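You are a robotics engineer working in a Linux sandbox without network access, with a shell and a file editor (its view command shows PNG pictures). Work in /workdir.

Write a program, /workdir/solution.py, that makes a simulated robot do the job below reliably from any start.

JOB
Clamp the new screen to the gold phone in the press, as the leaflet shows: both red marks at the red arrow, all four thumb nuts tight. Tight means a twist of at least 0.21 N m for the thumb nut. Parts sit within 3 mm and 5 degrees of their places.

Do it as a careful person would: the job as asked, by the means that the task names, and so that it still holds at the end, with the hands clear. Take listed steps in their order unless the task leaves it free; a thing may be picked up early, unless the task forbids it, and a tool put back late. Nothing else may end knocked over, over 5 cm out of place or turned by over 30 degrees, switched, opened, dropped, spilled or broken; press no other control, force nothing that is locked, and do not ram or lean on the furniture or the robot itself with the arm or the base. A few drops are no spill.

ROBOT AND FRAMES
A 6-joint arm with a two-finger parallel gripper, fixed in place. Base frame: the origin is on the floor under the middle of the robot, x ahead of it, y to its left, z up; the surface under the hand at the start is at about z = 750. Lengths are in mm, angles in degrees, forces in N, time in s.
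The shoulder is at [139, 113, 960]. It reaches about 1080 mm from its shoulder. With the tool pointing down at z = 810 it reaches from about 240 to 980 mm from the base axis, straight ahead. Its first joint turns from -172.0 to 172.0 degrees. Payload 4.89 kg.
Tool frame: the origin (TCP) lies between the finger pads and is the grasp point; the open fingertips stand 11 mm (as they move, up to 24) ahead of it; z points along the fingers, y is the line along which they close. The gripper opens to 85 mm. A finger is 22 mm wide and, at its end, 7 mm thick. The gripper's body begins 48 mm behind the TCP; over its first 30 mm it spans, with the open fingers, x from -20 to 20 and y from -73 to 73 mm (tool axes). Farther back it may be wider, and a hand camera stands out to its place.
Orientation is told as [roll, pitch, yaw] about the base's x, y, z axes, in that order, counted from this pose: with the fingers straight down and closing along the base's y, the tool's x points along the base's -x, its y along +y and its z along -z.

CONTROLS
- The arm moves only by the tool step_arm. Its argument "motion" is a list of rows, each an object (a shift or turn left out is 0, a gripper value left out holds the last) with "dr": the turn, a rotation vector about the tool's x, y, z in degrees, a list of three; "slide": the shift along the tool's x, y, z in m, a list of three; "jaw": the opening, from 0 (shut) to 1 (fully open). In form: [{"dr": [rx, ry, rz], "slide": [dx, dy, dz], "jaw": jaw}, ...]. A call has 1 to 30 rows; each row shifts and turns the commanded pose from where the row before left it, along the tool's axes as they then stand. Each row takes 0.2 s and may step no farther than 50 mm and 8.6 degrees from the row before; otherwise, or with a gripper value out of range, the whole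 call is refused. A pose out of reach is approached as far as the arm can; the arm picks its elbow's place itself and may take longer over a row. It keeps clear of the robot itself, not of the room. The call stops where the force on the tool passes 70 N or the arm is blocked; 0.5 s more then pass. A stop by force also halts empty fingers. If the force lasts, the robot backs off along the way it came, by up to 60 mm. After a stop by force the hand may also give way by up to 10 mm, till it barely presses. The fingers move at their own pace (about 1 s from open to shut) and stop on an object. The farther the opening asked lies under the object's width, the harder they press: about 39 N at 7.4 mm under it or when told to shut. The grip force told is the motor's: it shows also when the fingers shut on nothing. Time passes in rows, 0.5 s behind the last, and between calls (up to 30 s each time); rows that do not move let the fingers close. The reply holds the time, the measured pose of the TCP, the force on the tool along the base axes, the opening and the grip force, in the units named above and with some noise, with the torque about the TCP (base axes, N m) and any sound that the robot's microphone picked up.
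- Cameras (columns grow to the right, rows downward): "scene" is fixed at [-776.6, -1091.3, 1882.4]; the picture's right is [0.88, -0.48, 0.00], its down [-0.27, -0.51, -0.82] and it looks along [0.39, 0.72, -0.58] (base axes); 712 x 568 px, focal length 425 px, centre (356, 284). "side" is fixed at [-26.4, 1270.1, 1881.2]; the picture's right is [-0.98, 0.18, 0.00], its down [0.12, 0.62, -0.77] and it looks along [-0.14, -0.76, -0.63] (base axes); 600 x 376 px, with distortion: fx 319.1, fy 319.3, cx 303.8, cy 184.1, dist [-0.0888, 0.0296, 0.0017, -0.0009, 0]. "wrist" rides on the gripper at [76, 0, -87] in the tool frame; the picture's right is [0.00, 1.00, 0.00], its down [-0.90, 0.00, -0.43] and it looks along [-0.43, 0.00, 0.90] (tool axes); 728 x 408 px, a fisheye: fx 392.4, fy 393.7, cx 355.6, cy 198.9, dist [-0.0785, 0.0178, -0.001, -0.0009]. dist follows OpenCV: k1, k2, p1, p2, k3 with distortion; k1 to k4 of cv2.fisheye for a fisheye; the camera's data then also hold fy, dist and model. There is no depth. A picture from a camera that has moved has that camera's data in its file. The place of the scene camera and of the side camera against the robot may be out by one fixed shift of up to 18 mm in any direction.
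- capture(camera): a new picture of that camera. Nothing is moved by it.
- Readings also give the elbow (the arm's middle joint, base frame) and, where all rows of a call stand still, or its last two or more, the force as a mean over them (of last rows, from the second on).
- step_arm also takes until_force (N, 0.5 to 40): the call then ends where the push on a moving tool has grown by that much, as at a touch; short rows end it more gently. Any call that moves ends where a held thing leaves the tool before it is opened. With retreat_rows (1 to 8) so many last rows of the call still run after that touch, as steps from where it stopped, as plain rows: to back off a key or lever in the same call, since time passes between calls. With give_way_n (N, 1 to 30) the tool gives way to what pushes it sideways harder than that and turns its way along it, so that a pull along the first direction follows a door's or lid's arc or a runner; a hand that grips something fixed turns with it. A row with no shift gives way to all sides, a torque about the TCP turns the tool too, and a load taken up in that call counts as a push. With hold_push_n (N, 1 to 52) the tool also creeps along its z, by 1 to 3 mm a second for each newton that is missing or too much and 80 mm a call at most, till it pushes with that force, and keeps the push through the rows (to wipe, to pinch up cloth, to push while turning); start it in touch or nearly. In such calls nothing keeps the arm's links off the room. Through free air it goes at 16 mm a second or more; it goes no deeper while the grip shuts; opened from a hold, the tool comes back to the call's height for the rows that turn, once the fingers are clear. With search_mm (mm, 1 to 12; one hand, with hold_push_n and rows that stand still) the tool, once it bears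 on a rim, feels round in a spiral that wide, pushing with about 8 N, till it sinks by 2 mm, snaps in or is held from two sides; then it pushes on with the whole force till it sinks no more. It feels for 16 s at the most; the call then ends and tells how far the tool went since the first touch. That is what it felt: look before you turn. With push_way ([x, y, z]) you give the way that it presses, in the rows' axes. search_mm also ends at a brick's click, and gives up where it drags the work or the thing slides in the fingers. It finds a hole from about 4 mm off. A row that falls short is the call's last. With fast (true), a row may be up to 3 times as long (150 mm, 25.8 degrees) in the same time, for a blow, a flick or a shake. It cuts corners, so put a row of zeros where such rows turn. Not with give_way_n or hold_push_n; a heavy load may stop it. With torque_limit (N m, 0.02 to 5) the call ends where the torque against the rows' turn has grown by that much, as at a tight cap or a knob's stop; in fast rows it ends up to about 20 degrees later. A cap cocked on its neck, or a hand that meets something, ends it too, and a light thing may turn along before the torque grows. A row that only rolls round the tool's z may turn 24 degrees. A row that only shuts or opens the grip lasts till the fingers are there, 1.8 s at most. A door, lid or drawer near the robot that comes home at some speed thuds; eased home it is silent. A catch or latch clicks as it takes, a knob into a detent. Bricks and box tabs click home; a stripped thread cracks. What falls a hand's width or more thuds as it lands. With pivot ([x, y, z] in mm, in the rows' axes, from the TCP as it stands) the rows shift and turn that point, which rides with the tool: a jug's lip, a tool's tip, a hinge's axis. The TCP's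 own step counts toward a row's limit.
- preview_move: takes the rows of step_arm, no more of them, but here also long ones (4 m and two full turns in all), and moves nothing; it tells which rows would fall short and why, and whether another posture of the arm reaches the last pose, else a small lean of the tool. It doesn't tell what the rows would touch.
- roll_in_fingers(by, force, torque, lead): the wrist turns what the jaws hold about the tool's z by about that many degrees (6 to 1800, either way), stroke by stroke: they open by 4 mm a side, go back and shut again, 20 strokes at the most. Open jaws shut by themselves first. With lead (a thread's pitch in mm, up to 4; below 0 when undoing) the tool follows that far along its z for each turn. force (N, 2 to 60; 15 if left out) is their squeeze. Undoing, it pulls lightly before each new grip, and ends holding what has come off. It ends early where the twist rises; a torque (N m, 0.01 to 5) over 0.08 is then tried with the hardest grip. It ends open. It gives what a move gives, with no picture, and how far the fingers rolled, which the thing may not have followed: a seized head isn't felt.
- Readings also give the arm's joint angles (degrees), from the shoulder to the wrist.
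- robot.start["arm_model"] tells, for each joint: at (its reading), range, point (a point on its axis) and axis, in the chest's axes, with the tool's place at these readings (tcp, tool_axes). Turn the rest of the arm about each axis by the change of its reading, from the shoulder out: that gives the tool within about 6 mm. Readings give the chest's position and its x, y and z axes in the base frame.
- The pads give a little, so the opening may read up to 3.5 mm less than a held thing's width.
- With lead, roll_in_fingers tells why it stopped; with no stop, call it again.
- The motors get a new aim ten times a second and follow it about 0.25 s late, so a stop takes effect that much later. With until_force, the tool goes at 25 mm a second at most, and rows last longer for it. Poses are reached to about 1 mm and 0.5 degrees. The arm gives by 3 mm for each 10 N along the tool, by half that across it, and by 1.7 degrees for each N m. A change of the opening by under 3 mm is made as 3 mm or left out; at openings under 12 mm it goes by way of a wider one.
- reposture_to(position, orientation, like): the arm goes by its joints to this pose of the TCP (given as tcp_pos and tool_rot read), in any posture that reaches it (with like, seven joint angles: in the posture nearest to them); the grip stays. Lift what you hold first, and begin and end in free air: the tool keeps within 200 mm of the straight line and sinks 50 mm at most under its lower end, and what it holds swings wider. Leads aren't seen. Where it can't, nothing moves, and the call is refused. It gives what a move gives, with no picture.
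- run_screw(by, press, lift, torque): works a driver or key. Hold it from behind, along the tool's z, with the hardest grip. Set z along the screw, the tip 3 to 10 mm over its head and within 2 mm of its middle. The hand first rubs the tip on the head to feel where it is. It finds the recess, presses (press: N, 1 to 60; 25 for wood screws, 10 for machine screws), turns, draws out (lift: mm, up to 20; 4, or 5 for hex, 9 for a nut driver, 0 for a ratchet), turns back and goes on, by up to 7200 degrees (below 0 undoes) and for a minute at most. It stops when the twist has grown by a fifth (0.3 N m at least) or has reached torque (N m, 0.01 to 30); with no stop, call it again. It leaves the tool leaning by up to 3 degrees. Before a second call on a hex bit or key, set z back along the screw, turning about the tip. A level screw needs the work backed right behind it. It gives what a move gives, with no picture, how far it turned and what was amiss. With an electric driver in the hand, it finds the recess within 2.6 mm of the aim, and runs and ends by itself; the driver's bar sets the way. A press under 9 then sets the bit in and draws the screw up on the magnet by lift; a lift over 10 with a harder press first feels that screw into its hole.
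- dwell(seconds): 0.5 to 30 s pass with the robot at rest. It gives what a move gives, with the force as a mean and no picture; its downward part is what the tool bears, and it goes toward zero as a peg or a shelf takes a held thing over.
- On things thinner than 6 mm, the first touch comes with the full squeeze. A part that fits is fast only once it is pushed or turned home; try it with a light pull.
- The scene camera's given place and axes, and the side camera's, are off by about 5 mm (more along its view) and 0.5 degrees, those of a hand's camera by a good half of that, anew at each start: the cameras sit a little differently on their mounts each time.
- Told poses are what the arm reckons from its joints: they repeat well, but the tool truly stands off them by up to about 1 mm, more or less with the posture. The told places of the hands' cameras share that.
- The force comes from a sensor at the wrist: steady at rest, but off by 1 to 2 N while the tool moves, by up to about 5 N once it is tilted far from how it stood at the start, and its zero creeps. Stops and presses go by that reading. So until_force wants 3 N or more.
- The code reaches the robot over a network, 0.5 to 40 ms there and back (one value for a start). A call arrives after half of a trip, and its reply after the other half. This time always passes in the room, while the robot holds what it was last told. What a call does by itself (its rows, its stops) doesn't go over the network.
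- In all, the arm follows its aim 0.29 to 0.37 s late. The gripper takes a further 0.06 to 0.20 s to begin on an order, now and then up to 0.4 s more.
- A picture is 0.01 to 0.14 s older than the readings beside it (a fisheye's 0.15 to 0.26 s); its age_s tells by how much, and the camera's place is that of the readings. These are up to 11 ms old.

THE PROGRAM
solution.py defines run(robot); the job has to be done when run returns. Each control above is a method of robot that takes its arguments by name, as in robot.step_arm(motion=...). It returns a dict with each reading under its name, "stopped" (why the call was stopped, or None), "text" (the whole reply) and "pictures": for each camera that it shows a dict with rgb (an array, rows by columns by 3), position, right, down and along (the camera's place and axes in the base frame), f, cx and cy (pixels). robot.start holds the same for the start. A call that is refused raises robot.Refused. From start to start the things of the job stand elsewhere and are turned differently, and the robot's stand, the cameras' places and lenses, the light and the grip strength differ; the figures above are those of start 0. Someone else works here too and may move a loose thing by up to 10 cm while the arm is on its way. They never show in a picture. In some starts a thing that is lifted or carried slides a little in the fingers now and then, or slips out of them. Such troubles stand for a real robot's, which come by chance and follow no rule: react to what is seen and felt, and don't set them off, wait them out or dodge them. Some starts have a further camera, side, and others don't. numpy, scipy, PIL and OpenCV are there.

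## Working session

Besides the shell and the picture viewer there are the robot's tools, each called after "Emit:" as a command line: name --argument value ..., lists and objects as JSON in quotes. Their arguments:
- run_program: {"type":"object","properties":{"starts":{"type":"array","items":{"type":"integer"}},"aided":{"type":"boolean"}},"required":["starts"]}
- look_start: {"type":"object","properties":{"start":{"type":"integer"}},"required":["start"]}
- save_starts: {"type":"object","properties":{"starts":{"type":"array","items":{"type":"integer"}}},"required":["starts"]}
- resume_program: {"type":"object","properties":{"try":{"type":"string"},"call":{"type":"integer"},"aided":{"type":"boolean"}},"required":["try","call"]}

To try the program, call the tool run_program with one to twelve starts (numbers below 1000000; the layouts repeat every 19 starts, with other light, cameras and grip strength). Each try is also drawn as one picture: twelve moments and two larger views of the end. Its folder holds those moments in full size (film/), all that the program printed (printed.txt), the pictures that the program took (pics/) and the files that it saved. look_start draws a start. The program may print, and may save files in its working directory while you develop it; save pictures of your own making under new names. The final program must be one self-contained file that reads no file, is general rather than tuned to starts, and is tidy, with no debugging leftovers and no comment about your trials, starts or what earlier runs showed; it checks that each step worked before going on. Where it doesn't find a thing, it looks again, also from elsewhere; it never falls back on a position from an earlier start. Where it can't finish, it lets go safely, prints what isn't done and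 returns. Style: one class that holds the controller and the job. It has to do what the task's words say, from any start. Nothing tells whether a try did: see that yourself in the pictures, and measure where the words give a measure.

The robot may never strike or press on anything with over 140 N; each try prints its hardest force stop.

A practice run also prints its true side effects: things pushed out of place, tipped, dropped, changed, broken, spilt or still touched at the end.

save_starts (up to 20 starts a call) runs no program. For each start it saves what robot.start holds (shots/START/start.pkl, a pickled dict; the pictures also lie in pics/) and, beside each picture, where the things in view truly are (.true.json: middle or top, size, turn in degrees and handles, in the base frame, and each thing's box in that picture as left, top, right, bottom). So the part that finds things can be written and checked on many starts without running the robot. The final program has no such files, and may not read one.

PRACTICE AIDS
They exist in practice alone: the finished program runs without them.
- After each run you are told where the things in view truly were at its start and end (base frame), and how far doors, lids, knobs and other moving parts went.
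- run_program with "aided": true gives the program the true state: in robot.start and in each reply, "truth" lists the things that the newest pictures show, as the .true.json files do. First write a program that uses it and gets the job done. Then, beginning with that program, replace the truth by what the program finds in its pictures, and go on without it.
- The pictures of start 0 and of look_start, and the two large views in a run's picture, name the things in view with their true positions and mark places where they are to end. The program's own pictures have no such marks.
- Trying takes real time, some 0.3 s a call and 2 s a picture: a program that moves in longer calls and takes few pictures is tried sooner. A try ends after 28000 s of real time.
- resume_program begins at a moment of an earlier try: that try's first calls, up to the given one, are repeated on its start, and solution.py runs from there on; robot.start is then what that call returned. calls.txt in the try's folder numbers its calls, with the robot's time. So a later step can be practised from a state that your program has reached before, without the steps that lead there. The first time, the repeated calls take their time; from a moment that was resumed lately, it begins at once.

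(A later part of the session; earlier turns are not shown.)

```bash
cd /workdir; ls; wc -l src/*.py; cat mk.sh; cat x_flat.py
```

```text
__pycache__
base.py
corr0.npy
corr0b.npy
data.py
dv.py
ev.sh
ex1.py
ex10.py
ex11.py
ex12.py
ex2.py
ex3.py
ex4.py
ex5.py
ex6.py
ex7.py
ex8.py
ex9.py
fit.py
geo1.py
geo2.py
geo3.py
lst.py
lst.txt
m.py
mk.sh
mkstate.py
mont.py
nud.sh
pick.py
pics
runs
shots
show.py
solution.py
src
start0
t1.py
t10.py
t11.py
t12.py
t13.py
t14.py
t15.py
t16.py
t17.py
t18.py
t2.py
t3.py
t4.py
t5.py
t6.py
t7.py
t8.py
t9.py
tr.sh
v
vis.py
x1.py
x_drop.py
x_flat.py
   390 src/a_vision.py
   390 src/a_vision_v3.py
   905 src/b_job.py
   581 src/b_job_v1.py
   755 src/b_job_v2.py
   873 src/b_job_v3.py
    84 src/c_dev.py
  3978 total
#!/bin/sh
# mk.sh [dev [extra]]
cd /workdir; cat src/a_vision.py src/b_job.py > solution.py
[ "$1" = dev ] && cat src/c_dev.py >> solution.py
[ -n "$2" ] && cat $2 >> solution.py
python -m py_compile solution.py && wc -l solution.py

# dev: let every flat part fall once on its way
import random
_lay = ScreenPress.lay
DROPPED = set()
def lay(self):
    part = self.part
    if part.name not in DROPPED:
        DROPPED.add(part.name)
        over = backed(self.tool_for(self.place_of(part)), self.level + CRUISE + 10)
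        aside = 65 + 0.8 * part.size[1]
        goal = sorted((over @ frame((0, y, 0)) for y in (-aside, aside)), key=lambda tool: abs(length(tool[:2, 3] - self.shoulder[:2]) - 450))[0]
        poses = self.path(self.aim, goal, 25)
        if random.random() < 0.15: poses = np.concatenate([poses, self.path(goal, over, 25)[1:]])
        n = max(2, int(random.uniform(0.3, 1) * len(poses)))
        rows = [{'dr': turn_of(row).tolist(), 'slide': (row[:3, 3] / 1000).tolist()} for row in between(poses[:-1], poses[1:])][:min(30, n + 2)]
        rows[max(0, len(rows) - 3)]['jaw'] = (part.width + 6) / 85
        self.step(rows); self.settle(); self.jaw(part.squeeze)
        tprint('DROP', show(self.tool))
    return _lay(self)
ScreenPress.lay = lay
ScreenPress.fit_ring = lambda self, part, stud: None
ScreenPress.run_down = lambda self, stud, nut: None
ScreenPress.tighten = lambda self: None
```

```bash
cd /workdir; cat src/a_vision.py
```

```text
"""Clamp the new screen to the gold phone in the screen press.

Lengths are in mm, angles in degrees. A pose is a 4 x 4 matrix. The frame of a part lies in the
middle of its underside, with z up and x toward its red mark.
"""
from itertools import chain, islice, product
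from types import SimpleNamespace

import cv2
import numpy as np
from scipy.optimize import least_squares
from scipy.spatial import cKDTree
from scipy.spatial.transform import Rotation

UP = np.array([0.0, 0.0, 1.0])


# ---------------------------------------------------------------------------------------- geometry

def frame(place=(0, 0, 0), turn=(0, 0, 0)):
    """Pose (or stack of poses) from a place and a rotation vector."""
    place, turn = np.broadcast_arrays(np.asarray(place, float), np.asarray(turn, float))
    pose = np.zeros(place.shape[:-1] + (4, 4))
    pose[..., :3, :3] = Rotation.from_rotvec(np.radians(turn)).as_matrix()
    pose[..., :3, 3] = place
    pose[..., 3, 3] = 1
    return pose


def flat(place, yaw=0.0):
    return frame(place, (0, 0, yaw))


def moved(pose, shift):
    return frame(shift) @ pose


def transform(pose, points):
    return np.asarray(points, float) @ np.swapaxes(pose[..., :3, :3], -1, -2) + pose[..., None, :3, 3]


def turn_of(pose):
    return np.degrees(Rotation.from_matrix(pose[:3, :3]).as_rotvec())


def between(start, end):
    """The pose end as seen from the pose start."""
    return np.linalg.solve(start, end)


def wrap(angle, period=360.0):
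    return (angle + period / 2) % period - period / 2


def bearing(vector):
    return np.degrees(np.arctan2(vector[1], vector[0]))


def heading(angle):
    return np.array([np.cos(np.radians(angle)), np.sin(np.radians(angle)), 0.0])


def tilt(pose):
    return np.degrees(np.arccos(min(1.0, abs(pose[2, 2]))))


def length(vector):
    return float(np.linalg.norm(vector))


def apart(pose, other):
    """The level distance between two poses."""
    return length(pose[:2, 3] - other[:2, 3])


# ------------------------------------------------------------------------------------- part models
# An outline has one row for each point on an edge: x, y, the outward normal, the heights of the
# wall's foot and top, and the weights of red, green and blue that are higher inside than outside.

RED, GREEN, BLUE = (1, -0.5, -0.5), (-0.5, 1, -0.5), (-0.8, 0, 0.8)
ORANGE, YELLOW = (0.8, 0, -0.8), (0.5, 0.5, -1)
DARK, LIGHT = (-1 / 3,) * 3, (1 / 3,) * 3


def edge(points, normals, heights, tone):
    return np.array([(*p, *n, *heights, *tone) for p, n in zip(points, normals)], float)


def polygon(corners, margins, counts, heights, tone):
    corners = np.array(corners, float)
    points, normals = [], []
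    for i, (a, b) in enumerate(zip(corners, np.roll(corners, -1, 0))):
        along, margin = (b - a) / length(b - a), margins[i % len(margins)]
        points += list(np.linspace(a + margin * along, b - margin * along, counts[i % len(counts)]))
        normals += [(along[1], -along[0])] * counts[i % len(counts)]
    return edge(points, normals, heights, tone)


def rectangle(x, size, margins, counts, heights, tone):
    corners = np.array([(-1, -1), (1, -1), (1, 1), (-1, 1)]) * size / 2 + (x, 0)
    return polygon(corners, margins, counts, heights, tone)


def circle(middle, diameter, count, heights, tone, hole=False):
    normals = np.array([heading(a)[:2] for a in np.arange(count) * 360 / count])
    return edge(normals * diameter / 2 + middle, -normals if hole else normals, heights, tone)


def roller(span, diameter, axis, tone):
    """A cylinder that lies along x, with its axis at this height."""
    rim = np.array([heading(angle)[:2] for angle in np.linspace(45, 135, 7)]) * diameter / 2
    ends = [(x, y, way, 0, z) for x, way in zip(span, (-1, 1)) for y, z in rim]
    sides = [(x, way * 0.483 * diameter, 0, way, 0.13 * diameter)
             for x in np.arange(span[0] + 1.5, span[1] - 1, 1.5) for way in (-1, 1)]
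    return np.array([(*row[:4], axis - row[4], axis + row[4], *tone) for row in ends + sides])


def model(name, outlines, vivid=-np.inf, **figures):
    """A part; it is sought by a spot (x, z, size) of its telling tone, which is at least so vivid."""
    return SimpleNamespace(name=name, outline=np.vstack(outlines), vivid=vivid, **figures)


def variant(record, **changes):
    return SimpleNamespace(**{**vars(record), **changes})


STUDS = np.array([(72, 41), (-72, -41), (72, -41), (-72, 41)], float)  # in crosswise order
STUD_HEIGHT, PITCH = 61.0, 1.25

BASE = model('press', [
    rectangle(0, (180, 110), (4,), (14, 9), (0, 10.6), DARK),
    polygon([(70.3, -13.6), (88.1, 0), (70.3, 13.6)], (5,), (5,), (10.7, 10.7), RED)],
    size=(180, 110, 10.6), spot=(76.5, 10.7, 18), tone=RED, period=360, grain=3, rests=(0,))
PRESS = variant(BASE, outline=np.vstack([
    rectangle(0, (122, 58), (28, 18), (12, 5), (15.4, 15.4), GREEN), BASE.outline]))
STUD_TOPS = [model('stud', [circle((0, 0), 6.3, 16, (0, 0), tone)], size=(8, 8, 0), period=0)
             for tone in (LIGHT, DARK)]  # they mirror the lamp or the hand

# Figures for handling: the width between the fingers, their opening and squeeze, the height of their
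# tips on the part; its height in the press (seat) and before it is lowered (hover), how far beyond the
# seat it is aimed, with what push at most, and how far over the seat it may be let go (play).

PHONE = model('phone', [
    rectangle(-6, (70, 44), (3,), (10, 6), (7.1, 7.1), DARK),
    rectangle(0, (115, 50.4), (8,), (14, 6), (7.1, 7.1), BLUE),
    rectangle(53, (7, 24), (2.5, 3), (2, 7), (7.1, 7.1), RED)],
    size=(124, 59, 9), spot=(53, 7.1, 14), tone=RED, period=360, grain=3, rests=(16, 6, 0), fallen=(),
    width=59, opening=72, squeeze=54, tips=1.5, soft=False, seat=15.4, hover=32, beyond=5, push=4, play=6)
SCREEN = model('screen', [
    rectangle(0, (119.3, 54.3), (8,), (16, 8), (0, 2.6), DARK),
    rectangle(53, (7.5, 24.5), (2.5, 3), (2, 8), (2.6, 2.6), RED),
    circle((-53.5, 0), 7.2, 8, (2.6, 2.6), LIGHT)],
    size=(119.3, 54.3, 2.6), spot=(53, 2.6, 14), tone=RED, period=360, grain=3, rests=(16, 6, 0), fallen=(),
    width=54.3, opening=68, squeeze=51, tips=-0.7, soft=False, seat=22.5, hover=36, beyond=3, push=4, play=8)
PAD = model('foam pad', [
    rectangle(0, (123.5, 58.6), (8,), (18, 12), (0, 8), ORANGE)],
    size=(123.5, 58.6, 8), spot=(0, 8, 70), tone=ORANGE, vivid=0.6, period=180, grain=8, rests=(16, 6, 0), fallen=(),
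    width=58.6, opening=72, squeeze=50, tips=1.5, soft=True, seat=25.1, hover=38, beyond=3, push=4, play=6)
PLATE = model('pressure plate', [
    rectangle(0, (172, 106), (4,), (16, 12), (0, 6), BLUE),
    rectangle(0, (52, 18), (5,), (6, 3), (6, 28), np.negative(BLUE)),
    *[circle(stud, 10, 6, (0, 6), BLUE, hole=True) for stud in STUDS]],
    size=(172, 106, 6), spot=(0, 6, 120), tone=BLUE, period=180, grain=12, rests=(0,), fallen=(),
    width=18, opening=40, squeeze=6, tips=9, soft=False, seat=33.1, hover=68, beyond=3, push=10, play=6)
PLATE_RIM = variant(PLATE, outline=PLATE.outline[:-24])  # without the holes, which the rings cover

# The ways a fallen ring may lie; ring is its own pose in such a shape.
BUFFER_ON_EDGE = model('buffer', [
    roller((-6, 6), 17.7, 8.85, YELLOW)],
    size=(12, 18, 17.7), spot=(0, 9, 19), tone=YELLOW, vivid=0.95, period=180, grain=2,
    ring=frame((-6, 0, 8.85), (0, 90, 0)))
NUT_ON_EDGE = model('thumb nut', [
    roller((-3.5, 7.5), 27.4, 13.7, DARK),
    roller((-7.5, -3.5), 16, 13.7, ORANGE)[np.r_[:7, 14:16]]],
    size=(15, 28, 27.4), spot=(2, 14, 24), tone=DARK, period=360, grain=2, ring=frame((-7, 0, 13.7), (0, 90, 0)))
NUT_OVERTURNED = model('thumb nut', [
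    circle((0, 0), 27.4, 30, (0, 11), DARK),
    circle((0, 0), 16, 14, (11, 15), ORANGE)],
    size=(28, 28, 15), spot=(0, 6, 34), tone=DARK, period=0, grain=2, ring=frame((0, 0, 14), (0, 180, 0)))

BUFFER = model('buffer', [
    circle((0, 0), 17.7, 32, (0.2, 12), YELLOW),
    circle((0, 0), 8.9, 10, (12, 12), LIGHT, hole=True)],
    size=(18, 18, 12), spot=(0, 8, 19), tone=YELLOW, vivid=0.8, period=0, grain=3, rests=(3, 39),
    fallen=(BUFFER_ON_EDGE,),
    width=17.7, opening=32, squeeze=14.5, tips=6, soft=True, seat=39.1, hover=68, beyond=-4, push=8, play=14)
NUT = model('thumb nut', [
    circle((0, 0), 27.4, 36, (2.3, 14), DARK),
    circle((0, 0), 8.35, 10, (14, 14), LIGHT, hole=True)],
    size=(28, 28, 14), spot=(0, 9.5, 30), tone=DARK, period=0, grain=3, rests=(3, 39),
    fallen=(NUT_ON_EDGE, NUT_OVERTURNED),
    width=27.4, opening=42, squeeze=22, tips=6, soft=False, seat=58.7, hover=68, beyond=5, push=4, play=1.2)


# ------------------------------------------------------------------------------------------ vision

PINHOLE = (1 / 3, 2 / 15, 17 / 315, 62 / 2835)  # the series of the tangent, as a fisheye's distortion


def fingertip(gap):
    """How far the fingertips stand ahead of the TCP at this opening."""
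    return np.interp(gap, (0, 18, 28.5, 40.5, 50.4, 59, 70.5, 85.2),
                     (23.8, 24.1, 23.5, 22.5, 20.8, 19.0, 16.0, 10.7))


def project(view, points):
    local = (points - view.pose[:3, 3]) @ view.pose[:3, :3]
    radius = np.hypot(local[..., 0], local[..., 1]) + 1e-9
    angle = np.minimum(np.arctan2(radius, local[..., 2]), 1.5)
    bent = angle * np.polyval(view.lens, angle * angle)
    return local[..., :2] * (bent / radius)[..., None] * view.focal + view.centre


def rays(view, pixels):
    plane = (np.asarray(pixels, float) - view.centre) / view.focal
    angle = bent = np.linalg.norm(plane, axis=-1, keepdims=True) + 1e-9
    for _ in range(8):
        angle = bent / np.polyval(view.lens, angle * angle)
    return np.concatenate([plane * np.sin(angle) / bent, np.cos(angle)], -1) @ view.pose[:3, :3].T


def sample(image, pixels):
    """Values of an image at a two-dimensional array of pixels; NaN where it shows nothing."""
    return cv2.remap(image, pixels.astype(np.float32), None, cv2.INTER_LINEAR,
                     borderMode=cv2.BORDER_CONSTANT, borderValue=(np.nan,) * 3)


def hide(view, pose, corners):
    """Blank out a convex body in the view."""
    corners = np.asarray(corners, float)
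    points = (corners[:, None] + corners[None]).reshape(-1, 3) / 2
    hull = cv2.convexHull(project(view, transform(pose, points)).round().astype(np.int32))
    covered = cv2.fillConvexPoly(np.zeros(view.rgb.shape[:2], np.uint8), hull, 1) > 0
    view.rgb[covered] = view.log[covered] = np.nan


def make_view(picture, mount):
    """A picture with its camera; mount is the error in the camera's told pose."""
    told = frame(picture['position'])
    axes = np.column_stack([picture['right'], picture['down'], picture['along']])
    told[:3, :3] = Rotation.from_matrix(axes).as_matrix()
    rgb = cv2.GaussianBlur(np.asarray(picture['rgb'], np.float32), (0, 0), 0.7)
    return SimpleNamespace(
        told=told, pose=told @ mount, rgb=rgb, log=np.log(rgb + 10),
        focal=np.array([picture['f'], picture.get('fy', picture['f'])]),
        centre=np.array([picture['cx'], picture['cy']]),
        lens=np.r_[np.asarray(picture['dist'] if picture.get('model') == 'fisheye' else PINHOLE)[3::-1], 1])


def hide_fingers(view, tool, gap):
    half, tip = gap / 2, fingertip(gap)
    for side in (-1, 1):
        finger = [(half - 1, tip + 1), (half + 9, tip + 1), (half - 1, tip - 45), (half + 17, tip - 32)]
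        linkage = [(half, tip - 46), (half + 24, tip - 46), (66, -66), (66, -85), (0, -85), (0, -55)]
        hide(view, tool, [(x, side * y, z) for x in (-12, 12) for y, z in finger])
        hide(view, tool, [(x, side * y, z) for x in (-20, 20) for y, z in linkage])


def silhouette(part, poses, view):
    """The outline's points in the part's frame: each wall's top if it faces away, else its foot."""
    outline = part.outline
    eye = np.einsum('...ji,...j->...i', poses[..., :3, :3], view.pose[:3, 3] - poses[..., :3, 3])
    facing = ((eye[..., None, :2] - outline[:, :2]) * outline[:, 2:4]).sum(-1) > 0
    height = np.where(facing, outline[:, 4], outline[:, 5])[..., None]
    points = np.concatenate([np.broadcast_to(outline[:, :2], facing.shape + (2,)), height], -1)
    return points, np.pad(outline[:, 2:4], ((0, 0), (0, 1)))


def contrast(part, poses, views, probe):
    """For each pose, how well the colours on both sides of the outline fit the part (1 at best)."""
    total = 0
    for view in views:
        points, normals = silhouette(part, poses, view)
        inner, outer = (sample(view.log, project(view, transform(poses, points + step * normals)))
                        for step in (-probe, probe))
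        step = np.nan_to_num(((inner - outer) * part.outline[:, 6:]).sum(-1))
        total = total + np.tanh(step / 0.35).mean(-1)
    return total / len(views)


def climb(part, pose, views, grain, free=(0, 1, 5)):
    """Shift and turn a pose by ever finer steps, along its free axes, toward the best contrast."""
    moves = np.zeros((3 ** len(free), 6))
    moves[:, free] = list(product((0, -1, 1), repeat=len(free)))
    moves[:, 3:] *= 100 / max(part.size[0], 25)
    middle = frame((0, 0, part.size[2] / 2))
    while grain > 0.6:
        for _ in range(3):
            poses = pose @ middle @ frame(moves[:, :3] * grain, moves[:, 3:] * grain) @ np.linalg.inv(middle)
            scores = contrast(part, poses, views, max(grain, 1.5))
            pose = poses[scores.argmax()]
            if scores.argmax() == 0:
                break
        grain /= 2
    return pose, scores.max()


def spots(part, view, level, near=None, radius=650):
    """Places on the bench where a patch of the part's telling colour stands out."""
    _, height, size = part.spot
    pitch = min(size / 9, 6)
    middle = np.r_[(view.pose[:3, 3] if near is None else near)[:2], level + height]
    steps = np.arange(-radius - size, radius + size, pitch)
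    grid = middle + np.stack([*np.meshgrid(steps, steps), np.zeros((len(steps),) * 2)], -1)
    tone = sample(view.log @ np.float32(part.tone), project(view, grid))
    seen = np.isfinite(tone).astype(np.float32)
    core, surround = (cv2.GaussianBlur(np.nan_to_num(tone), (0, 0), width / pitch)
                      / (cv2.GaussianBlur(seen, (0, 0), width / pitch) + 1e-6) for width in (size / 3.5, size / 1.5))
    response = (core - surround) * seen * (np.linalg.norm(grid - middle, axis=-1) < radius)
    strongest, brightest = (cv2.dilate(image, np.ones((9, 9), np.uint8)) for image in (response, np.nan_to_num(tone)))
    peaks = (response > 0.15) & (response >= strongest) & (brightest > part.vivid)
    return grid[peaks][np.argsort(-response[peaks])[:20]]


def detect(part, view, level, near=None, radius=650):
    """Level poses of the part that the view suggests, with their scores, the best first."""
    turns = flat((0, 0, 0))[None]
    if part.period:
        turns = frame(turn=np.arange(0, part.period, 3.0)[:, None] * UP)
    found = []
    for spot in spots(part, view, level, near, radius):
        poses = frame(spot) @ turns @ frame((-part.spot[0], 0, -part.spot[1]))
        pose = poses[contrast(part, poses, [view], part.grain).argmax()]
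        poses = pose @ frame([(x, y, 0) for x, y in product(np.arange(-4, 5) * part.grain, repeat=2)])
        pose = poses[contrast(part, poses, [view], part.grain).argmax()]
        found.append(climb(part, pose, [view], part.grain, (0, 1, 5) if part.period else (0, 1)))
    return sorted(found, key=lambda item: -item[1])


def find_edges(part, pose, view, reach):
    """Where the outline's edges lie in the view, looking reach pixels to either side."""
    points, normals = silhouette(part, pose, view)
    pixels = project(view, transform(pose, points))
    along = project(view, transform(pose, points + 0.1 * np.cross(UP, normals))) - pixels
    along /= np.linalg.norm(along, axis=1, keepdims=True) + 1e-12
    across = along[:, ::-1] * (1, -1)
    outward = project(view, transform(pose, points + 0.1 * normals)) - pixels
    across *= np.sign((outward * across).sum(1, keepdims=True))
    steps = np.arange(-reach - 1, reach + 1.1, 0.25)
    line = pixels[:, None] + steps[:, None] * across[:, None]
    colours = np.mean([sample(view.rgb, line + k * along[:, None]) for k in (-1, 0, 1)], 0)
    profile = (colours * part.outline[:, None, 6:]).sum(-1)
    drop = np.nan_to_num(profile[:, :-8] - profile[:, 8:], nan=-1e3)
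    top, rows = drop.argmax(1), np.arange(len(drop))
    before, after = drop[rows, top - 1], drop[rows, np.minimum(top + 1, drop.shape[1] - 1)]
    good = (top > 0) & (top < drop.shape[1] - 1) & (drop[rows, top] > 4) & (np.minimum(before, after) > 0)
    weight = np.maximum(drop - 0.7 * drop[rows, top, None], 0) * (abs(np.arange(drop.shape[1]) - top[:, None]) < 7)
    offset = weight @ steps[4:-4] / (weight.sum(1) + 1e-9)
    visible = np.isfinite(profile[:, len(steps) // 2]).sum()
    return points[good], (pixels + offset[:, None] * across)[good], across[good], visible


def refine(part, pose, views, spread, mount=None):
    """Fit a pose to the edges in the views; spread tells how far each of its six axes may be off.

    With mount, the camera's mounting error is fitted as well. The result holds the pose, the share
    of the outline that is in view and the share of this that lies on edges.
    """
    spread = np.r_[spread, (4, 4, 4, 0.6, 0.6, 0.6), 0.4, np.full(3 * len(views), 0.25)]
    free = spread > 0
    free[6:12], free[13:] = mount is not None, len(views) > 1
    middle = frame((0, 0, part.size[2] / 2))

    def state(x):
        """The pose, the mount, the blur's shift of the edges and each camera with its own error."""
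        values = np.zeros(len(spread))
        values[free] = x * spread[free]
        fitted = None if mount is None else mount @ frame(values[6:9], values[9:12])
        cameras = [variant(v, pose=moved(v.pose if mount is None else v.told @ fitted, shift))
                   for v, shift in zip(views, values[13:].reshape(-1, 3))]
        return pose @ middle @ frame(values[:3], values[3:6]) @ np.linalg.inv(middle), fitted, values[12], cameras

    def misses(x):
        now, _, blur, cameras = state(x)
        return np.concatenate([((project(camera, transform(now, points)) - pixels) * across).sum(1) + blur
                               for camera, (points, pixels, across, _) in zip(cameras, edges)])

    def residuals(x):
        miss = misses(x) / (0.2 * reach)
        return np.r_[np.sign(miss) * np.sqrt(np.log1p(miss * miss)), x]

    x = np.zeros(free.sum())
    for reach in (5, 3, 2):
        now, _, _, cameras = state(x)
        edges = [find_edges(part, now, camera, reach) for camera in cameras]
        x = least_squares(residuals, x, max_nfev=8).x
    now, fitted, _, _ = state(x)
    visible = sum(item[3] for item in edges)
    return SimpleNamespace(pose=now, mount=fitted, seen=visible / len(part.outline) / len(views),
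                           support=(abs(misses(x)) < 0.8).sum() / max(visible, 1))
```

```bash
cd /workdir; sed -n 1,460p src/b_job.py
```

```text
def too_dull(part, pose, view):
    """Whether a flat part's telling colour is missing at a pose."""
    spot = transform(pose, [(part.spot[0], 0, part.spot[1])])
    return sample(view.log, project(view, spot[None]))[0, 0] @ part.tone < part.vivid


def track(part, expected, view):
    """The pose of a part that lies level and within a few mm of where it is expected, or None."""
    pose, score = climb(part, expected, [view], 3, (0, 1, 5) if part.period else (0, 1))
    fit = refine(part, pose, [view], (3, 3, 0.4, 0.2, 0.2, 2 * bool(part.period)))
    found = fit.support > 0.5 and fit.seen > 0.3 and score > 0.35 * fit.seen
    return fit.pose if found and not too_dull(part, fit.pose, view) else None


def candidates(part, guess, view, level, radius):
    """Level poses of a resting part within a radius of a guess, the likeliest first."""
    found = [climb(part, guess, [view], 3, (0, 1, 5) if part.period else (0, 1))]
    for rest in part.rests if radius else ():
        found += detect(part, view, level + rest, guess[:3, 3], radius + part.spot[0])
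    found.sort(key=lambda item: -item[1] if part.period else apart(item[0], guess) // 12 - item[1])
    return [pose for pose, score in found if score > 0.4][:5]


def locate_flat(part, guess, views, level, radius):
    """The pose of a flat part within a radius of a guess, level unless it clearly leans; None if it isn't there."""
    for pose in candidates(part, guess, views[-1], level, radius):
        lying = refine(part, pose, views, (4, 4, 0.8, 0.4, 0.4, 3))
        for free in ((0, 1, 2, 5), range(6), range(6)):
            pose, score = climb(part, pose, views, 3, free)
        leaning = refine(part, pose, views, (4, 4, 4, 2, 2, 3))
        fit = leaning if leaning.support > lying.support + 0.15 * (tilt(leaning.pose) < 5) else lying
        if fit.support > 0.6 and score > 0.5 and not too_dull(part, fit.pose, views[-1]):
            return fit.pose
    return None


def locate_ring(part, guess, views, level, radius):
    """The pose of a buffer or nut within a radius of a guess, from one or two views; None if it isn't there."""
    stereo = len(views) > 1
    for pose in candidates(part, guess, views[-1], level, radius):
        pose, score = max((climb(part, start, views, 3, (0, 1, 2, 3, 4) if stereo else (0, 1, 3, 4))
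                           for start in (flat(pose[:3, 3]), pose)), key=lambda item: item[1])
        fit = refine(part, pose, views, (4, 4, 4 * stereo, 15, 15, 0))
        if fit.support > 0.6 and score > 0.5 and tilt(fit.pose) < 40:
            return fit.pose
    return None


def locate_fallen(part, guess, views, level):
    """The shape and pose of a ring that lies on its edge or upside down near a guess; None if there is none."""
    found = [(shape, *climb(shape, pose @ flat((0, 0, 0), turn), views, 3, (0, 1, 2, 5)))
             for shape, rest in product(part.fallen, part.rests)
             for pose, _ in detect(shape, views[-1], level + rest, guess[:3, 3], 60)[:3]
             for turn in range(0, shape.period or 90, 90)]
    for shape, pose, score in sorted(found, key=lambda item: -item[2])[:3]:
        fit = refine(shape, pose, views, (3, 3, 3, 3, 3, 8 * bool(shape.period)))
        if fit.support > 0.6 and score > 0.75:
            return shape, fit.pose
    return None


def calibrate(views, level):
    """The camera's mounting error and the pose of the press, from views of it from many sides."""
    seen = []
    for view in views:
        for pose, score in detect(PRESS, view, level)[:1]:
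            fit = refine(PRESS, pose, [view], (8, 8, 8, 1.5, 1.5, 3))
            if score > 0.4 and fit.support > 0.6:
                seen.append((view, fit.pose))
    if len(seen) < 4:
        return None

    def residuals(x):
        mount, press = frame(x[:3], x[3:6]), flat(x[6:9], x[9])
        errors = [between(press, view.told @ mount @ between(view.pose, pose)) for view, pose in seen]
        return np.concatenate([x[:3] / 4, x[3:6] / 0.6,
                               *[np.r_[e[:3, 3] / 0.5, turn_of(e) / (0.5, 0.5, 0.2)] for e in errors]])

    last = seen[-1][1]
    x = least_squares(residuals, np.r_[np.zeros(6), last[:3, 3], bearing(last[:, 0])], loss='soft_l1').x
    fit = refine(PRESS, flat(x[6:9], x[9]), [view for view, _ in seen], (3, 3, 3, 0, 0, 1), frame(x[:3], x[3:6]))
    return fit if fit.support > 0.6 else None


def depth_points(view, neighbours):
    """Points in space for those pixels of a view that match both of its neighbours at one depth."""
    def mean(image):
        return cv2.blur(image, (7, 7))

    def grey(source, pixels):
        image = np.nan_to_num(sample(source.log, pixels).mean(-1))
        return image, mean(image), np.sqrt(np.maximum(mean(image * image) - mean(image) ** 2, 1e-6))

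    def likeness(other, points):
        image, average, spread = grey(other, project(other, points))
        return (mean(own * image) - own_average * average) / (own_spread * spread)

    rows, columns = view.log.shape[:2]
    pixels = np.stack(np.meshgrid(np.arange(0, columns, 2.0), np.arange(0, rows, 2.0)), -1)
    lines, (own, own_average, own_spread) = rays(view, pixels), grey(view, pixels)
    depths = 1 / np.linspace(1 / 1100, 1 / 190, 70)
    scores = np.array([np.min([likeness(other, view.pose[:3, 3] + depth * lines) for other in neighbours], 0)
                       for depth in depths])
    best = scores.argmax(0)
    rival = np.where(abs(np.arange(len(depths))[:, None, None] - best) > 3, scores, -1).max(0)
    sure = (scores.max(0) > np.maximum(0.8, rival + 0.15)) & (own_spread > 0.03) & (mean(np.float32(own == 0)) == 0)
    return (view.pose[:3, 3] + depths[best][..., None] * lines)[sure]


def tall_things(views, level):
    """Points on whatever stands tall on the bench, from a row of views."""
    clouds = [depth_points(view, (left, right)) for left, view, right in zip(views, views[1:], views[2:])]
    clouds = [points[points[:, 2] > level + 35] for points in clouds]
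    cloud = np.vstack(clouds)
    counts = np.array([cKDTree(points).query_ball_point(cloud, 10, return_length=True) for points in clouds])
    return 6 * np.unique((cloud[((counts >= 3).sum(0) >= 2) & (counts.sum(0) >= 20)] / 6).round(), axis=0)


def clutter(part, pose, view, tools):
    """For each tool pose, how many edges the view shows where the fingers come down beside a part."""
    view = variant(view, rgb=view.rgb.copy(), log=view.log.copy())
    hide(view, pose, box(part, 2))
    slope = np.hypot(*np.gradient(view.log, axis=(0, 1))).max(-1)
    span = np.linspace(part.width / 2 + 3, part.opening / 2 + 11, 12)
    prints = [(x, side * y, 3) for x in np.linspace(-14, 14, 20) for y in span for side in (-1, 1)]
    middles = [transform(tool, [(0, 0, fingertip(part.width) + part.tips)])[0] for tool in tools]
    stands = frame(middles, [yaw_and_lean(tool)[0] * UP for tool in tools])
    edges = sample(slope, project(view, transform(stands, prints)))
    return np.nan_to_num(np.clip(10 * edges - 0.3, 0, 1), nan=0.08).mean(1)


def box(part, margin):
    x, y, z = part.size
    return list(product((-x / 2 - margin, x / 2 + margin), (-y / 2 - margin, y / 2 + margin), (0, z)))


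# ----------------------------------------------------------------------------------------- the arm

BENCH = 750.0  # roughly; the true level is measured on the press
CRUISE = 108.0  # height of the TCP over the bench at which hand and load clear the studs
SNUG, ENOUGH, TIGHT = 0.12, 0.26, 0.34  # N m; the last two leave a margin over the 0.21 that is asked for
FREE_STROKES = 11  # half turns that leave a nut just clear of its buffer
NUT_FREE = 38.0  # opening at which the fingers turn freely round a nut
DOWN = frame(turn=(0, 180, 0))
CAMERA = np.array([76.36, 0.0, -85.79])
WRIST_BACK, WRIST_ASIDE, WRIST_LINK, ARM_LENGTH, ROLL_LIMIT = 242.0, 134.0, 100.0, 810.0, 173.0
HAND = np.array(  # spheres that fill the hand: x, y, z in the tool frame, and the radius
    [(0, side * y, z, radius) for side in (-1, 1)
     for y, z, radius in ((24, 10, 12), (28, -10, 15), (36, -30, 20), (48, -58, 24), (45, -80, 24), (22, -65, 24))]
    + [(0, 0, z, 45) for z in range(-100, -270, -30)] + [(76, 0, -92, 28), (50, 0, -105, 28)], float)

PRESS_BULK = cKDTree(  # points on the loaded press: the rims of its base and plate, the handle, the nuts
    [(x, y, z) for x, y in BASE.outline[:46, :2] for z in (10, 39)] + [(x, 0, 55) for x in range(-24, 25, 6)]
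    + [(*stud + 11 * heading(angle)[:2], z) for stud in STUDS for angle in range(0, 360, 45) for z in (50, 65)])


def hand(place, yaw, pitch=0.0):
    """Tool pose with the fingers down; a pitch below 0 points them away from the camera's side."""
    return flat(place, yaw) @ frame(turn=(0, pitch, 0)) @ DOWN


def yaw_and_lean(tool):
    axis = np.cross(-UP, tool[:3, 2])
    lean = axis / (length(axis) + 1e-12) * tilt(tool)
    return bearing(-(frame(turn=-lean) @ tool)[:3, 0]), lean


def backed(tool, height):
    """The tool pose drawn back along the fingers till it is at least at this height."""
    return tool @ frame((0, 0, min(0.0, (height - tool[2, 3]) / tool[2, 2])))


def centred(grip, part):
    """A part's pose in the tool frame once the fingers have squared it up between them."""
    y = np.array([0, np.sign(grip[1, 1]) if part.period else 1, 0])
    z = grip[:3, 2] * (1, 0, 1)
    pose = frame(grip[:3, 3] * (1, 0, 1))
    pose[:3, :3] = np.column_stack([np.cross(y, z) / length(z), y, z / length(z)])
    return pose


def rolls(angle, step=24.0):
    count = int(np.ceil(abs(angle) / step))
    return [{'dr': [0, 0, angle / count]}] * count


class ScreenPress:
    """Drives the arm by the wrist camera and builds up the press as the leaflet shows."""

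    def __init__(self, robot):
        self.robot = robot
        self.bias = np.zeros(3)  # of the TCP's readings against those of the camera
        self.note(robot.start)
        self.aim = self.tool  # the commanded pose, from which the robot counts its rows
        self.shoulder = np.add(robot.start['chest position'], robot.start['arm_model']['point'][0])
        self.mount, self.level = np.eye(4), BENCH
        self.obstacles = cKDTree(np.zeros((1, 3)))
        self.views, self.homes = [], {}  # pictures of the bench; where the flat parts lay
        self.press = None
        self.marker = (PRESS, np.eye(4))  # what the press is followed by, and its pose in the press
        self.phone_place = np.eye(4)
        self.studs = np.c_[STUDS, np.full(4, STUD_HEIGHT)]  # their tops, in the press
        self.part = self.grip = None  # what the fingers hold, and its pose in the tool frame
        self.snags = []  # the grasps that have failed on the part being fetched

    # --------------------------------------------------------------------------------- controller

    def note(self, reply):
        self.reply, self.gap = reply, reply['finger_gap']
        turn = Rotation.from_euler('xyz', reply['tool_rot'], degrees=True).as_rotvec(degrees=True)
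        self.tool = frame(reply['tcp_pos'] - self.bias, turn) @ DOWN

    def swing(self, tool):
        """The first joint's angle for a tool pose, and how far the arm has to stretch for it."""
        wrist = tool[:3, 3] - WRIST_BACK * tool[:3, 2] - self.shoulder
        angle = bearing(wrist) - np.degrees(np.arcsin(min(1.0, WRIST_ASIDE / length(wrist[:2]))))
        link = np.cross(tool[:3, 2], heading(angle + 90))
        return angle, length(wrist - WRIST_ASIDE * heading(angle + 90) - WRIST_LINK * link / length(link))

    def roll(self, tool):
        """The last joint's angle for a tool pose."""
        return wrap(self.swing(tool)[0] - yaw_and_lean(tool)[0])

    def upright(self, place, roll=0.0):
        """Tool pose straight down with the last joint at this angle."""
        return hand(place, self.swing(hand(place, 0))[0] - roll)

    def path(self, start, goal, step):
        """Poses along a straight line, turning the way round that the last joint allows."""
        (yaw, lean), (_, goal_lean) = yaw_and_lean(start), yaw_and_lean(goal)
        roll = np.clip(self.roll(goal), -ROLL_LIMIT, ROLL_LIMIT)
        turn = self.swing(goal)[0] - self.swing(start)[0] - roll + self.roll(start)
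        shift = goal[:3, 3] - start[:3, 3]
        count = int(max(length(shift) / step, (abs(turn) + length(goal_lean - lean)) / 8)) + 1
        share = np.linspace(0, 1, count + 1)[:, None]
        return (frame(start[:3, 3] + share * shift, lean + share * (goal_lean - lean))
                @ frame(turn=(yaw + share * turn) * UP) @ DOWN)

    def step(self, rows, **stops):
        """Run rows and keep track of the commanded pose; False if the tool was stopped or fell short."""
        self.note(self.robot.step_arm(motion=rows, **stops))
        for row in rows:
            self.aim = self.aim @ frame(np.multiply(row.get('slide', (0, 0, 0)), 1000), row.get('dr', (0, 0, 0)))
        error = between(self.aim, self.tool)
        arrived = not self.reply['stopped'] and length(error[:3, 3]) < 4 and length(turn_of(error)) < 3
        self.aim = self.aim @ frame(error[:3, 3] / 2, turn_of(error) / 2) if arrived else self.tool
        return arrived

    def move(self, goal, step=40, **stops):
        """Go straight to a tool pose; False if the tool didn't get there."""
        poses = self.path(self.aim, goal, step)
        rows = [{'dr': turn_of(row).tolist(), 'slide': (row[:3, 3] / 1000).tolist()}
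                for row in between(poses[:-1], poses[1:])]
        return all(self.step(rows[first:first + 30], **stops) for first in range(0, len(rows), 30))

    def feel(self, goal, step=5):
        """Go gently toward a tool pose; False if something was touched on the way."""
        return self.move(goal, step, until_force=4)

    def clearance(self, tools, obstacles=None):
        """The least distance between the hand, at any of these poses, and the obstacles."""
        return float(((obstacles or self.obstacles).query(transform(tools, HAND[:, :3]))[0] - HAND[:, 3]).min())

    def avoid(self, points):
        self.obstacles = cKDTree(np.vstack([self.obstacles.data, points]))

    def strain(self, tool):
        """How ill it suits the arm to come down on a tool pose beside the press; infinite if it can't."""
        line = tool @ frame([(0, 0, -back) for back in range(0, 140, 20)])
        roll, room = abs(self.roll(tool)), self.clearance(line)
        if roll > ROLL_LIMIT - 4 or room < -5 or max(self.swing(end)[1] for end in line[::6]) > ARM_LENGTH:
            return np.inf
        room = min(room, self.clearance(between(self.press, line), PRESS_BULK))
        return max(0.0, 25 - room) + 3 * max(0.0, 10 - room) + roll / 30 + 3 * max(0.0, roll - 150)

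    def travel(self, goal):
        """Go to a tool pose by the lowest way that is clear of the tall things."""
        def room(route):
            return min(20.0, self.clearance(self.path(route[0], route[1], 20)))

        heights, pace = self.level + CRUISE + np.arange(0, 200, 45), 25 if self.part else 40
        for pose in max(([backed(self.aim, height), backed(goal, height), goal] for height in heights), key=room):
            step = between(self.aim, pose)
            if (length(step[:3, 3]) > 1.5 or length(turn_of(step)) > 1) and not self.move(pose, pace):
                return False
        return True

    def rise(self, height=CRUISE):
        self.travel(backed(self.aim, self.level + height))

    def jaw(self, opening):
        self.note(self.robot.step_arm(motion=[{'jaw': opening / 85}]))

    def settle(self):
        self.note(self.robot.dwell(seconds=0.5))

    def look(self):
        self.settle()
        view = make_view(self.robot.capture(camera='wrist')['pictures']['wrist'], self.mount)
        self.bias = self.bias + 0.2 * (transform(self.tool, [CAMERA])[0] - view.told[:3, 3])
        hide_fingers(view, self.tool, self.gap)
        return view

    def look_from(self, place, yaw, pitch):
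        self.travel(hand(place, yaw, pitch) @ frame(-CAMERA))
        return self.look()

    def look_twice(self, tool):
        """Two views of what lies under the camera at a tool pose, the second from that pose."""
        views = []
        for shift in (55, 0):
            self.travel(tool @ frame((shift, 0, 0)))
            views.append(self.look())
        return views

    def look_over(self, angle, radius, pitch):
        """A view from high over the bench, at a bearing and distance from the arm's axis."""
        place = self.shoulder + radius * heading(angle)
        return self.look_from((*place[:2], self.level + 375), angle, pitch)

    # ------------------------------------------------------------------------------ finding things

    def bearing_of(self, pose):
        return bearing(pose[:3, 3] - self.shoulder)

    def find_press(self):
        """Search the bench for the press, beginning where the scene camera suggests the work is."""
        scene = make_view(self.robot.start['pictures']['scene'], np.eye(4))
        hints = detect(PLATE, scene, self.level, self.shoulder, 950)
        first = self.bearing_of(hints[0][0] if hints else self.tool)
        for (radius, pitch), offset in product(((400, 0), (560, -12), (380, 15)), (0, 35, -35, 70, -70, 105, -105)):
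            if abs(first + offset) < 130:
                for pose, score in detect(PRESS, self.look_over(first + offset, radius, pitch), self.level)[:1]:
                    if score > 0.5:
                        return pose
        raise RuntimeError('the press was not found')

    def survey(self):
        """Picture the work place, set the camera right on the press and map what stands tall."""
        for _ in range(3):
            self.rise(295)
            self.jaw(0)
            press = self.find_press()
            ahead = self.bearing_of(press)
            near = [self.look_over(ahead + offset, 370, 6) for offset in (-35, 0, 35)]
            far = [self.look_over(ahead + offset, 560, -12) for offset in range(32, -33, -8)]
            self.jaw(85)
            around = []
            for yaw, pitch in ((0, 0), (-85, 0), (-40, 25), (40, -15), (85, 0)):
                sight = hand((0, 0, 0), ahead + yaw, pitch - 25.5)[:3, 2]
                around.append(self.look_from(press[:3, 3] + 15 * UP - 225 * sight, ahead + yaw, pitch))
            fit = calibrate(near + far[::4] + around, self.level)
            if fit:
                self.mount, self.press, self.level = fit.mount, fit.pose, fit.pose[2, 3]
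                self.views = [variant(view, pose=view.told @ self.mount) for view in near + far]
                self.avoid(tall_things(self.views[3:], self.level))
                return
        raise RuntimeError('the press could not be measured')

    def in_press(self, pose):
        return (abs(between(self.press, pose)[:2, 3]) < np.array(BASE.size[:2]) / 2).all()

    def may_lie(self, pose):
        """Whether a ring seen at this pose can be a loose one, on the bench or on the plate."""
        height = pose[2, 3] - self.level
        if not self.in_press(pose):
            return -4 < height < 22 and apart(pose, self.press) < 700
        return 33 < height < 47 and min(apart(pose, frame(self.stud_top(stud))) for stud in range(4)) > 9

    def behind_tall_things(self, pose, view):
        """Whether the line of sight to a pose runs into something tall, such as the leaflet with its pictures."""
        line = np.linspace(pose[:3, 3], view.pose[:3, 3], 60)
        return (self.obstacles.query_ball_point(line[line[:, 2] > self.level + 75], 20, return_length=True) > 5).any()

    def sightings(self, part):
        """Where the views at hand suggest that the part lies, each place with its view, the likeliest first."""
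        for view, stud in product(self.views, () if part.period else STUDS):
            hide(view, self.press @ frame((*stud, BUFFER.seat)), box(variant(NUT, size=(18, 18, 30)), 0))
        found = [(pose, score, view, shape is part)
                 for view, shape, rest in product(self.views, (part, *part.fallen), part.rests)
                 for pose, score in detect(shape, view, self.level + rest)
                 if score > 0.5 and (part.period or self.may_lie(pose)) and not self.behind_tall_things(pose, view)]
        ranked, kept = [], []
        for pose, score, view, upright in found:
            twice = any(source is not view and apart(pose, twin) < 7 for twin, _, source, _ in found)
            if part.period or (score > 0.65 if twice else score > 0.7 and upright):
                ranked.append((pose, view, score + 0.2 * twice + 0.4 * upright))
        for pose, view, _ in sorted(ranked, key=lambda item: -item[2]):
            if all(apart(pose, other) > part.size[1] for other, _ in kept):
                kept.append((pose, view))
        return kept

    def search(self, part):
        """Yield places to try for a part, taking new pictures from ever more places as they run out."""
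        yield from self.sightings(part)
        ahead = self.bearing_of(self.press)
        for stations in (product(((370, 6), (560, -12)), (-36, -12, 12, 36)),
                         product(((330, 20), (450, 0), (580, -12)), (-60, -40, -20, 0, 20, 40, 60))):
            self.rise(295)
            self.jaw(0)
            self.views = [self.look_over(ahead + offset, *station) for station, offset in stations]
            yield from self.sightings(part)

    def forget(self, part, pose):
        for view in self.views:
            hide(view, pose, box(part, 0))

    def follow_press(self, view, slack=2.5):
        """Take over the press's pose from a view if it is off by more than slack; False if it isn't seen."""
        marker, place = self.marker
        expected = self.press @ place
        pose = track(marker, expected, view)
        if pose is None:
            pose = locate_flat(variant(marker, rests=(place[2, 3],)), expected, [view], self.level, 150)
        if pose is not None:
            turn = wrap(bearing(pose[:, 0]) - bearing(expected[:, 0]), marker.period)
            if max(apart(pose, expected), 1.5 * abs(turn)) > slack:
                press = flat(pose[:3, 3], bearing(expected[:, 0]) + turn) @ np.linalg.inv(place)
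                self.press = flat((*press[:2, 3], self.level), bearing(press[:, 0]))
        return pose is not None

    def find_press_again(self):
        """Look at the press from higher up, from one side after the other."""
        for turn, height in ((0, 250), (-60, 250), (60, 250), (0, 350)):
            yaw = self.bearing_of(self.press) + turn
            view = self.look_from(self.press[:3, 3] + height * UP - 40 * heading(yaw), yaw, 0)
            if self.part:
                self.check_grip(view)
            if self.follow_press(view):
                return
        raise RuntimeError('the press is no longer seen')

    def place_of(self, part):
        """Where a flat part belongs."""
        return self.press @ (self.phone_place if part is SCREEN else np.eye(4)) @ frame((0, 0, part.seat))

    def stud_top(self, stud):
        return transform(self.press, self.studs)[stud]

    def over_stud(self, stud):
        """Tool pose that has the camera nearly over a stud and the rest of the plate in view."""
        top = self.stud_top(stud)
        roll = self.roll(hand(top, bearing(self.press[:3, 3] - top)))
        return self.upright((*top[:2], self.level + CRUISE + 6), np.clip(roll, -150, 150)) @ frame((-55, 0, 0))

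    # --------------------------------------------------------------------------- handling one part

    def failures(self, tool):
        """How often a grasp much like this one has failed."""
        return sum(apart(tool, snag) < 9 and abs(tool[:3, 1] @ snag[:3, 1]) > 0.9 for snag in self.snags)

    def flat_grasp(self, part, pose, view):
        """Tool pose across a flat part, near its middle, that also lets the wrist set it down."""
        tools, costs = [], []
        for shift, turn in product(range(-45, 46, 9) if self.snags and part is not PLATE else (0,), (0, 180)):
            tool = pose @ hand((shift, 0, part.tips), turn)
            tips = transform(tool, list(product((-11, 11), (-part.opening / 2, part.opening / 2), (0,))))
            tool = tool @ frame((0, 0, min(0.0, tips[:, 2].min() - self.level - 0.5) - fingertip(part.width)))
```

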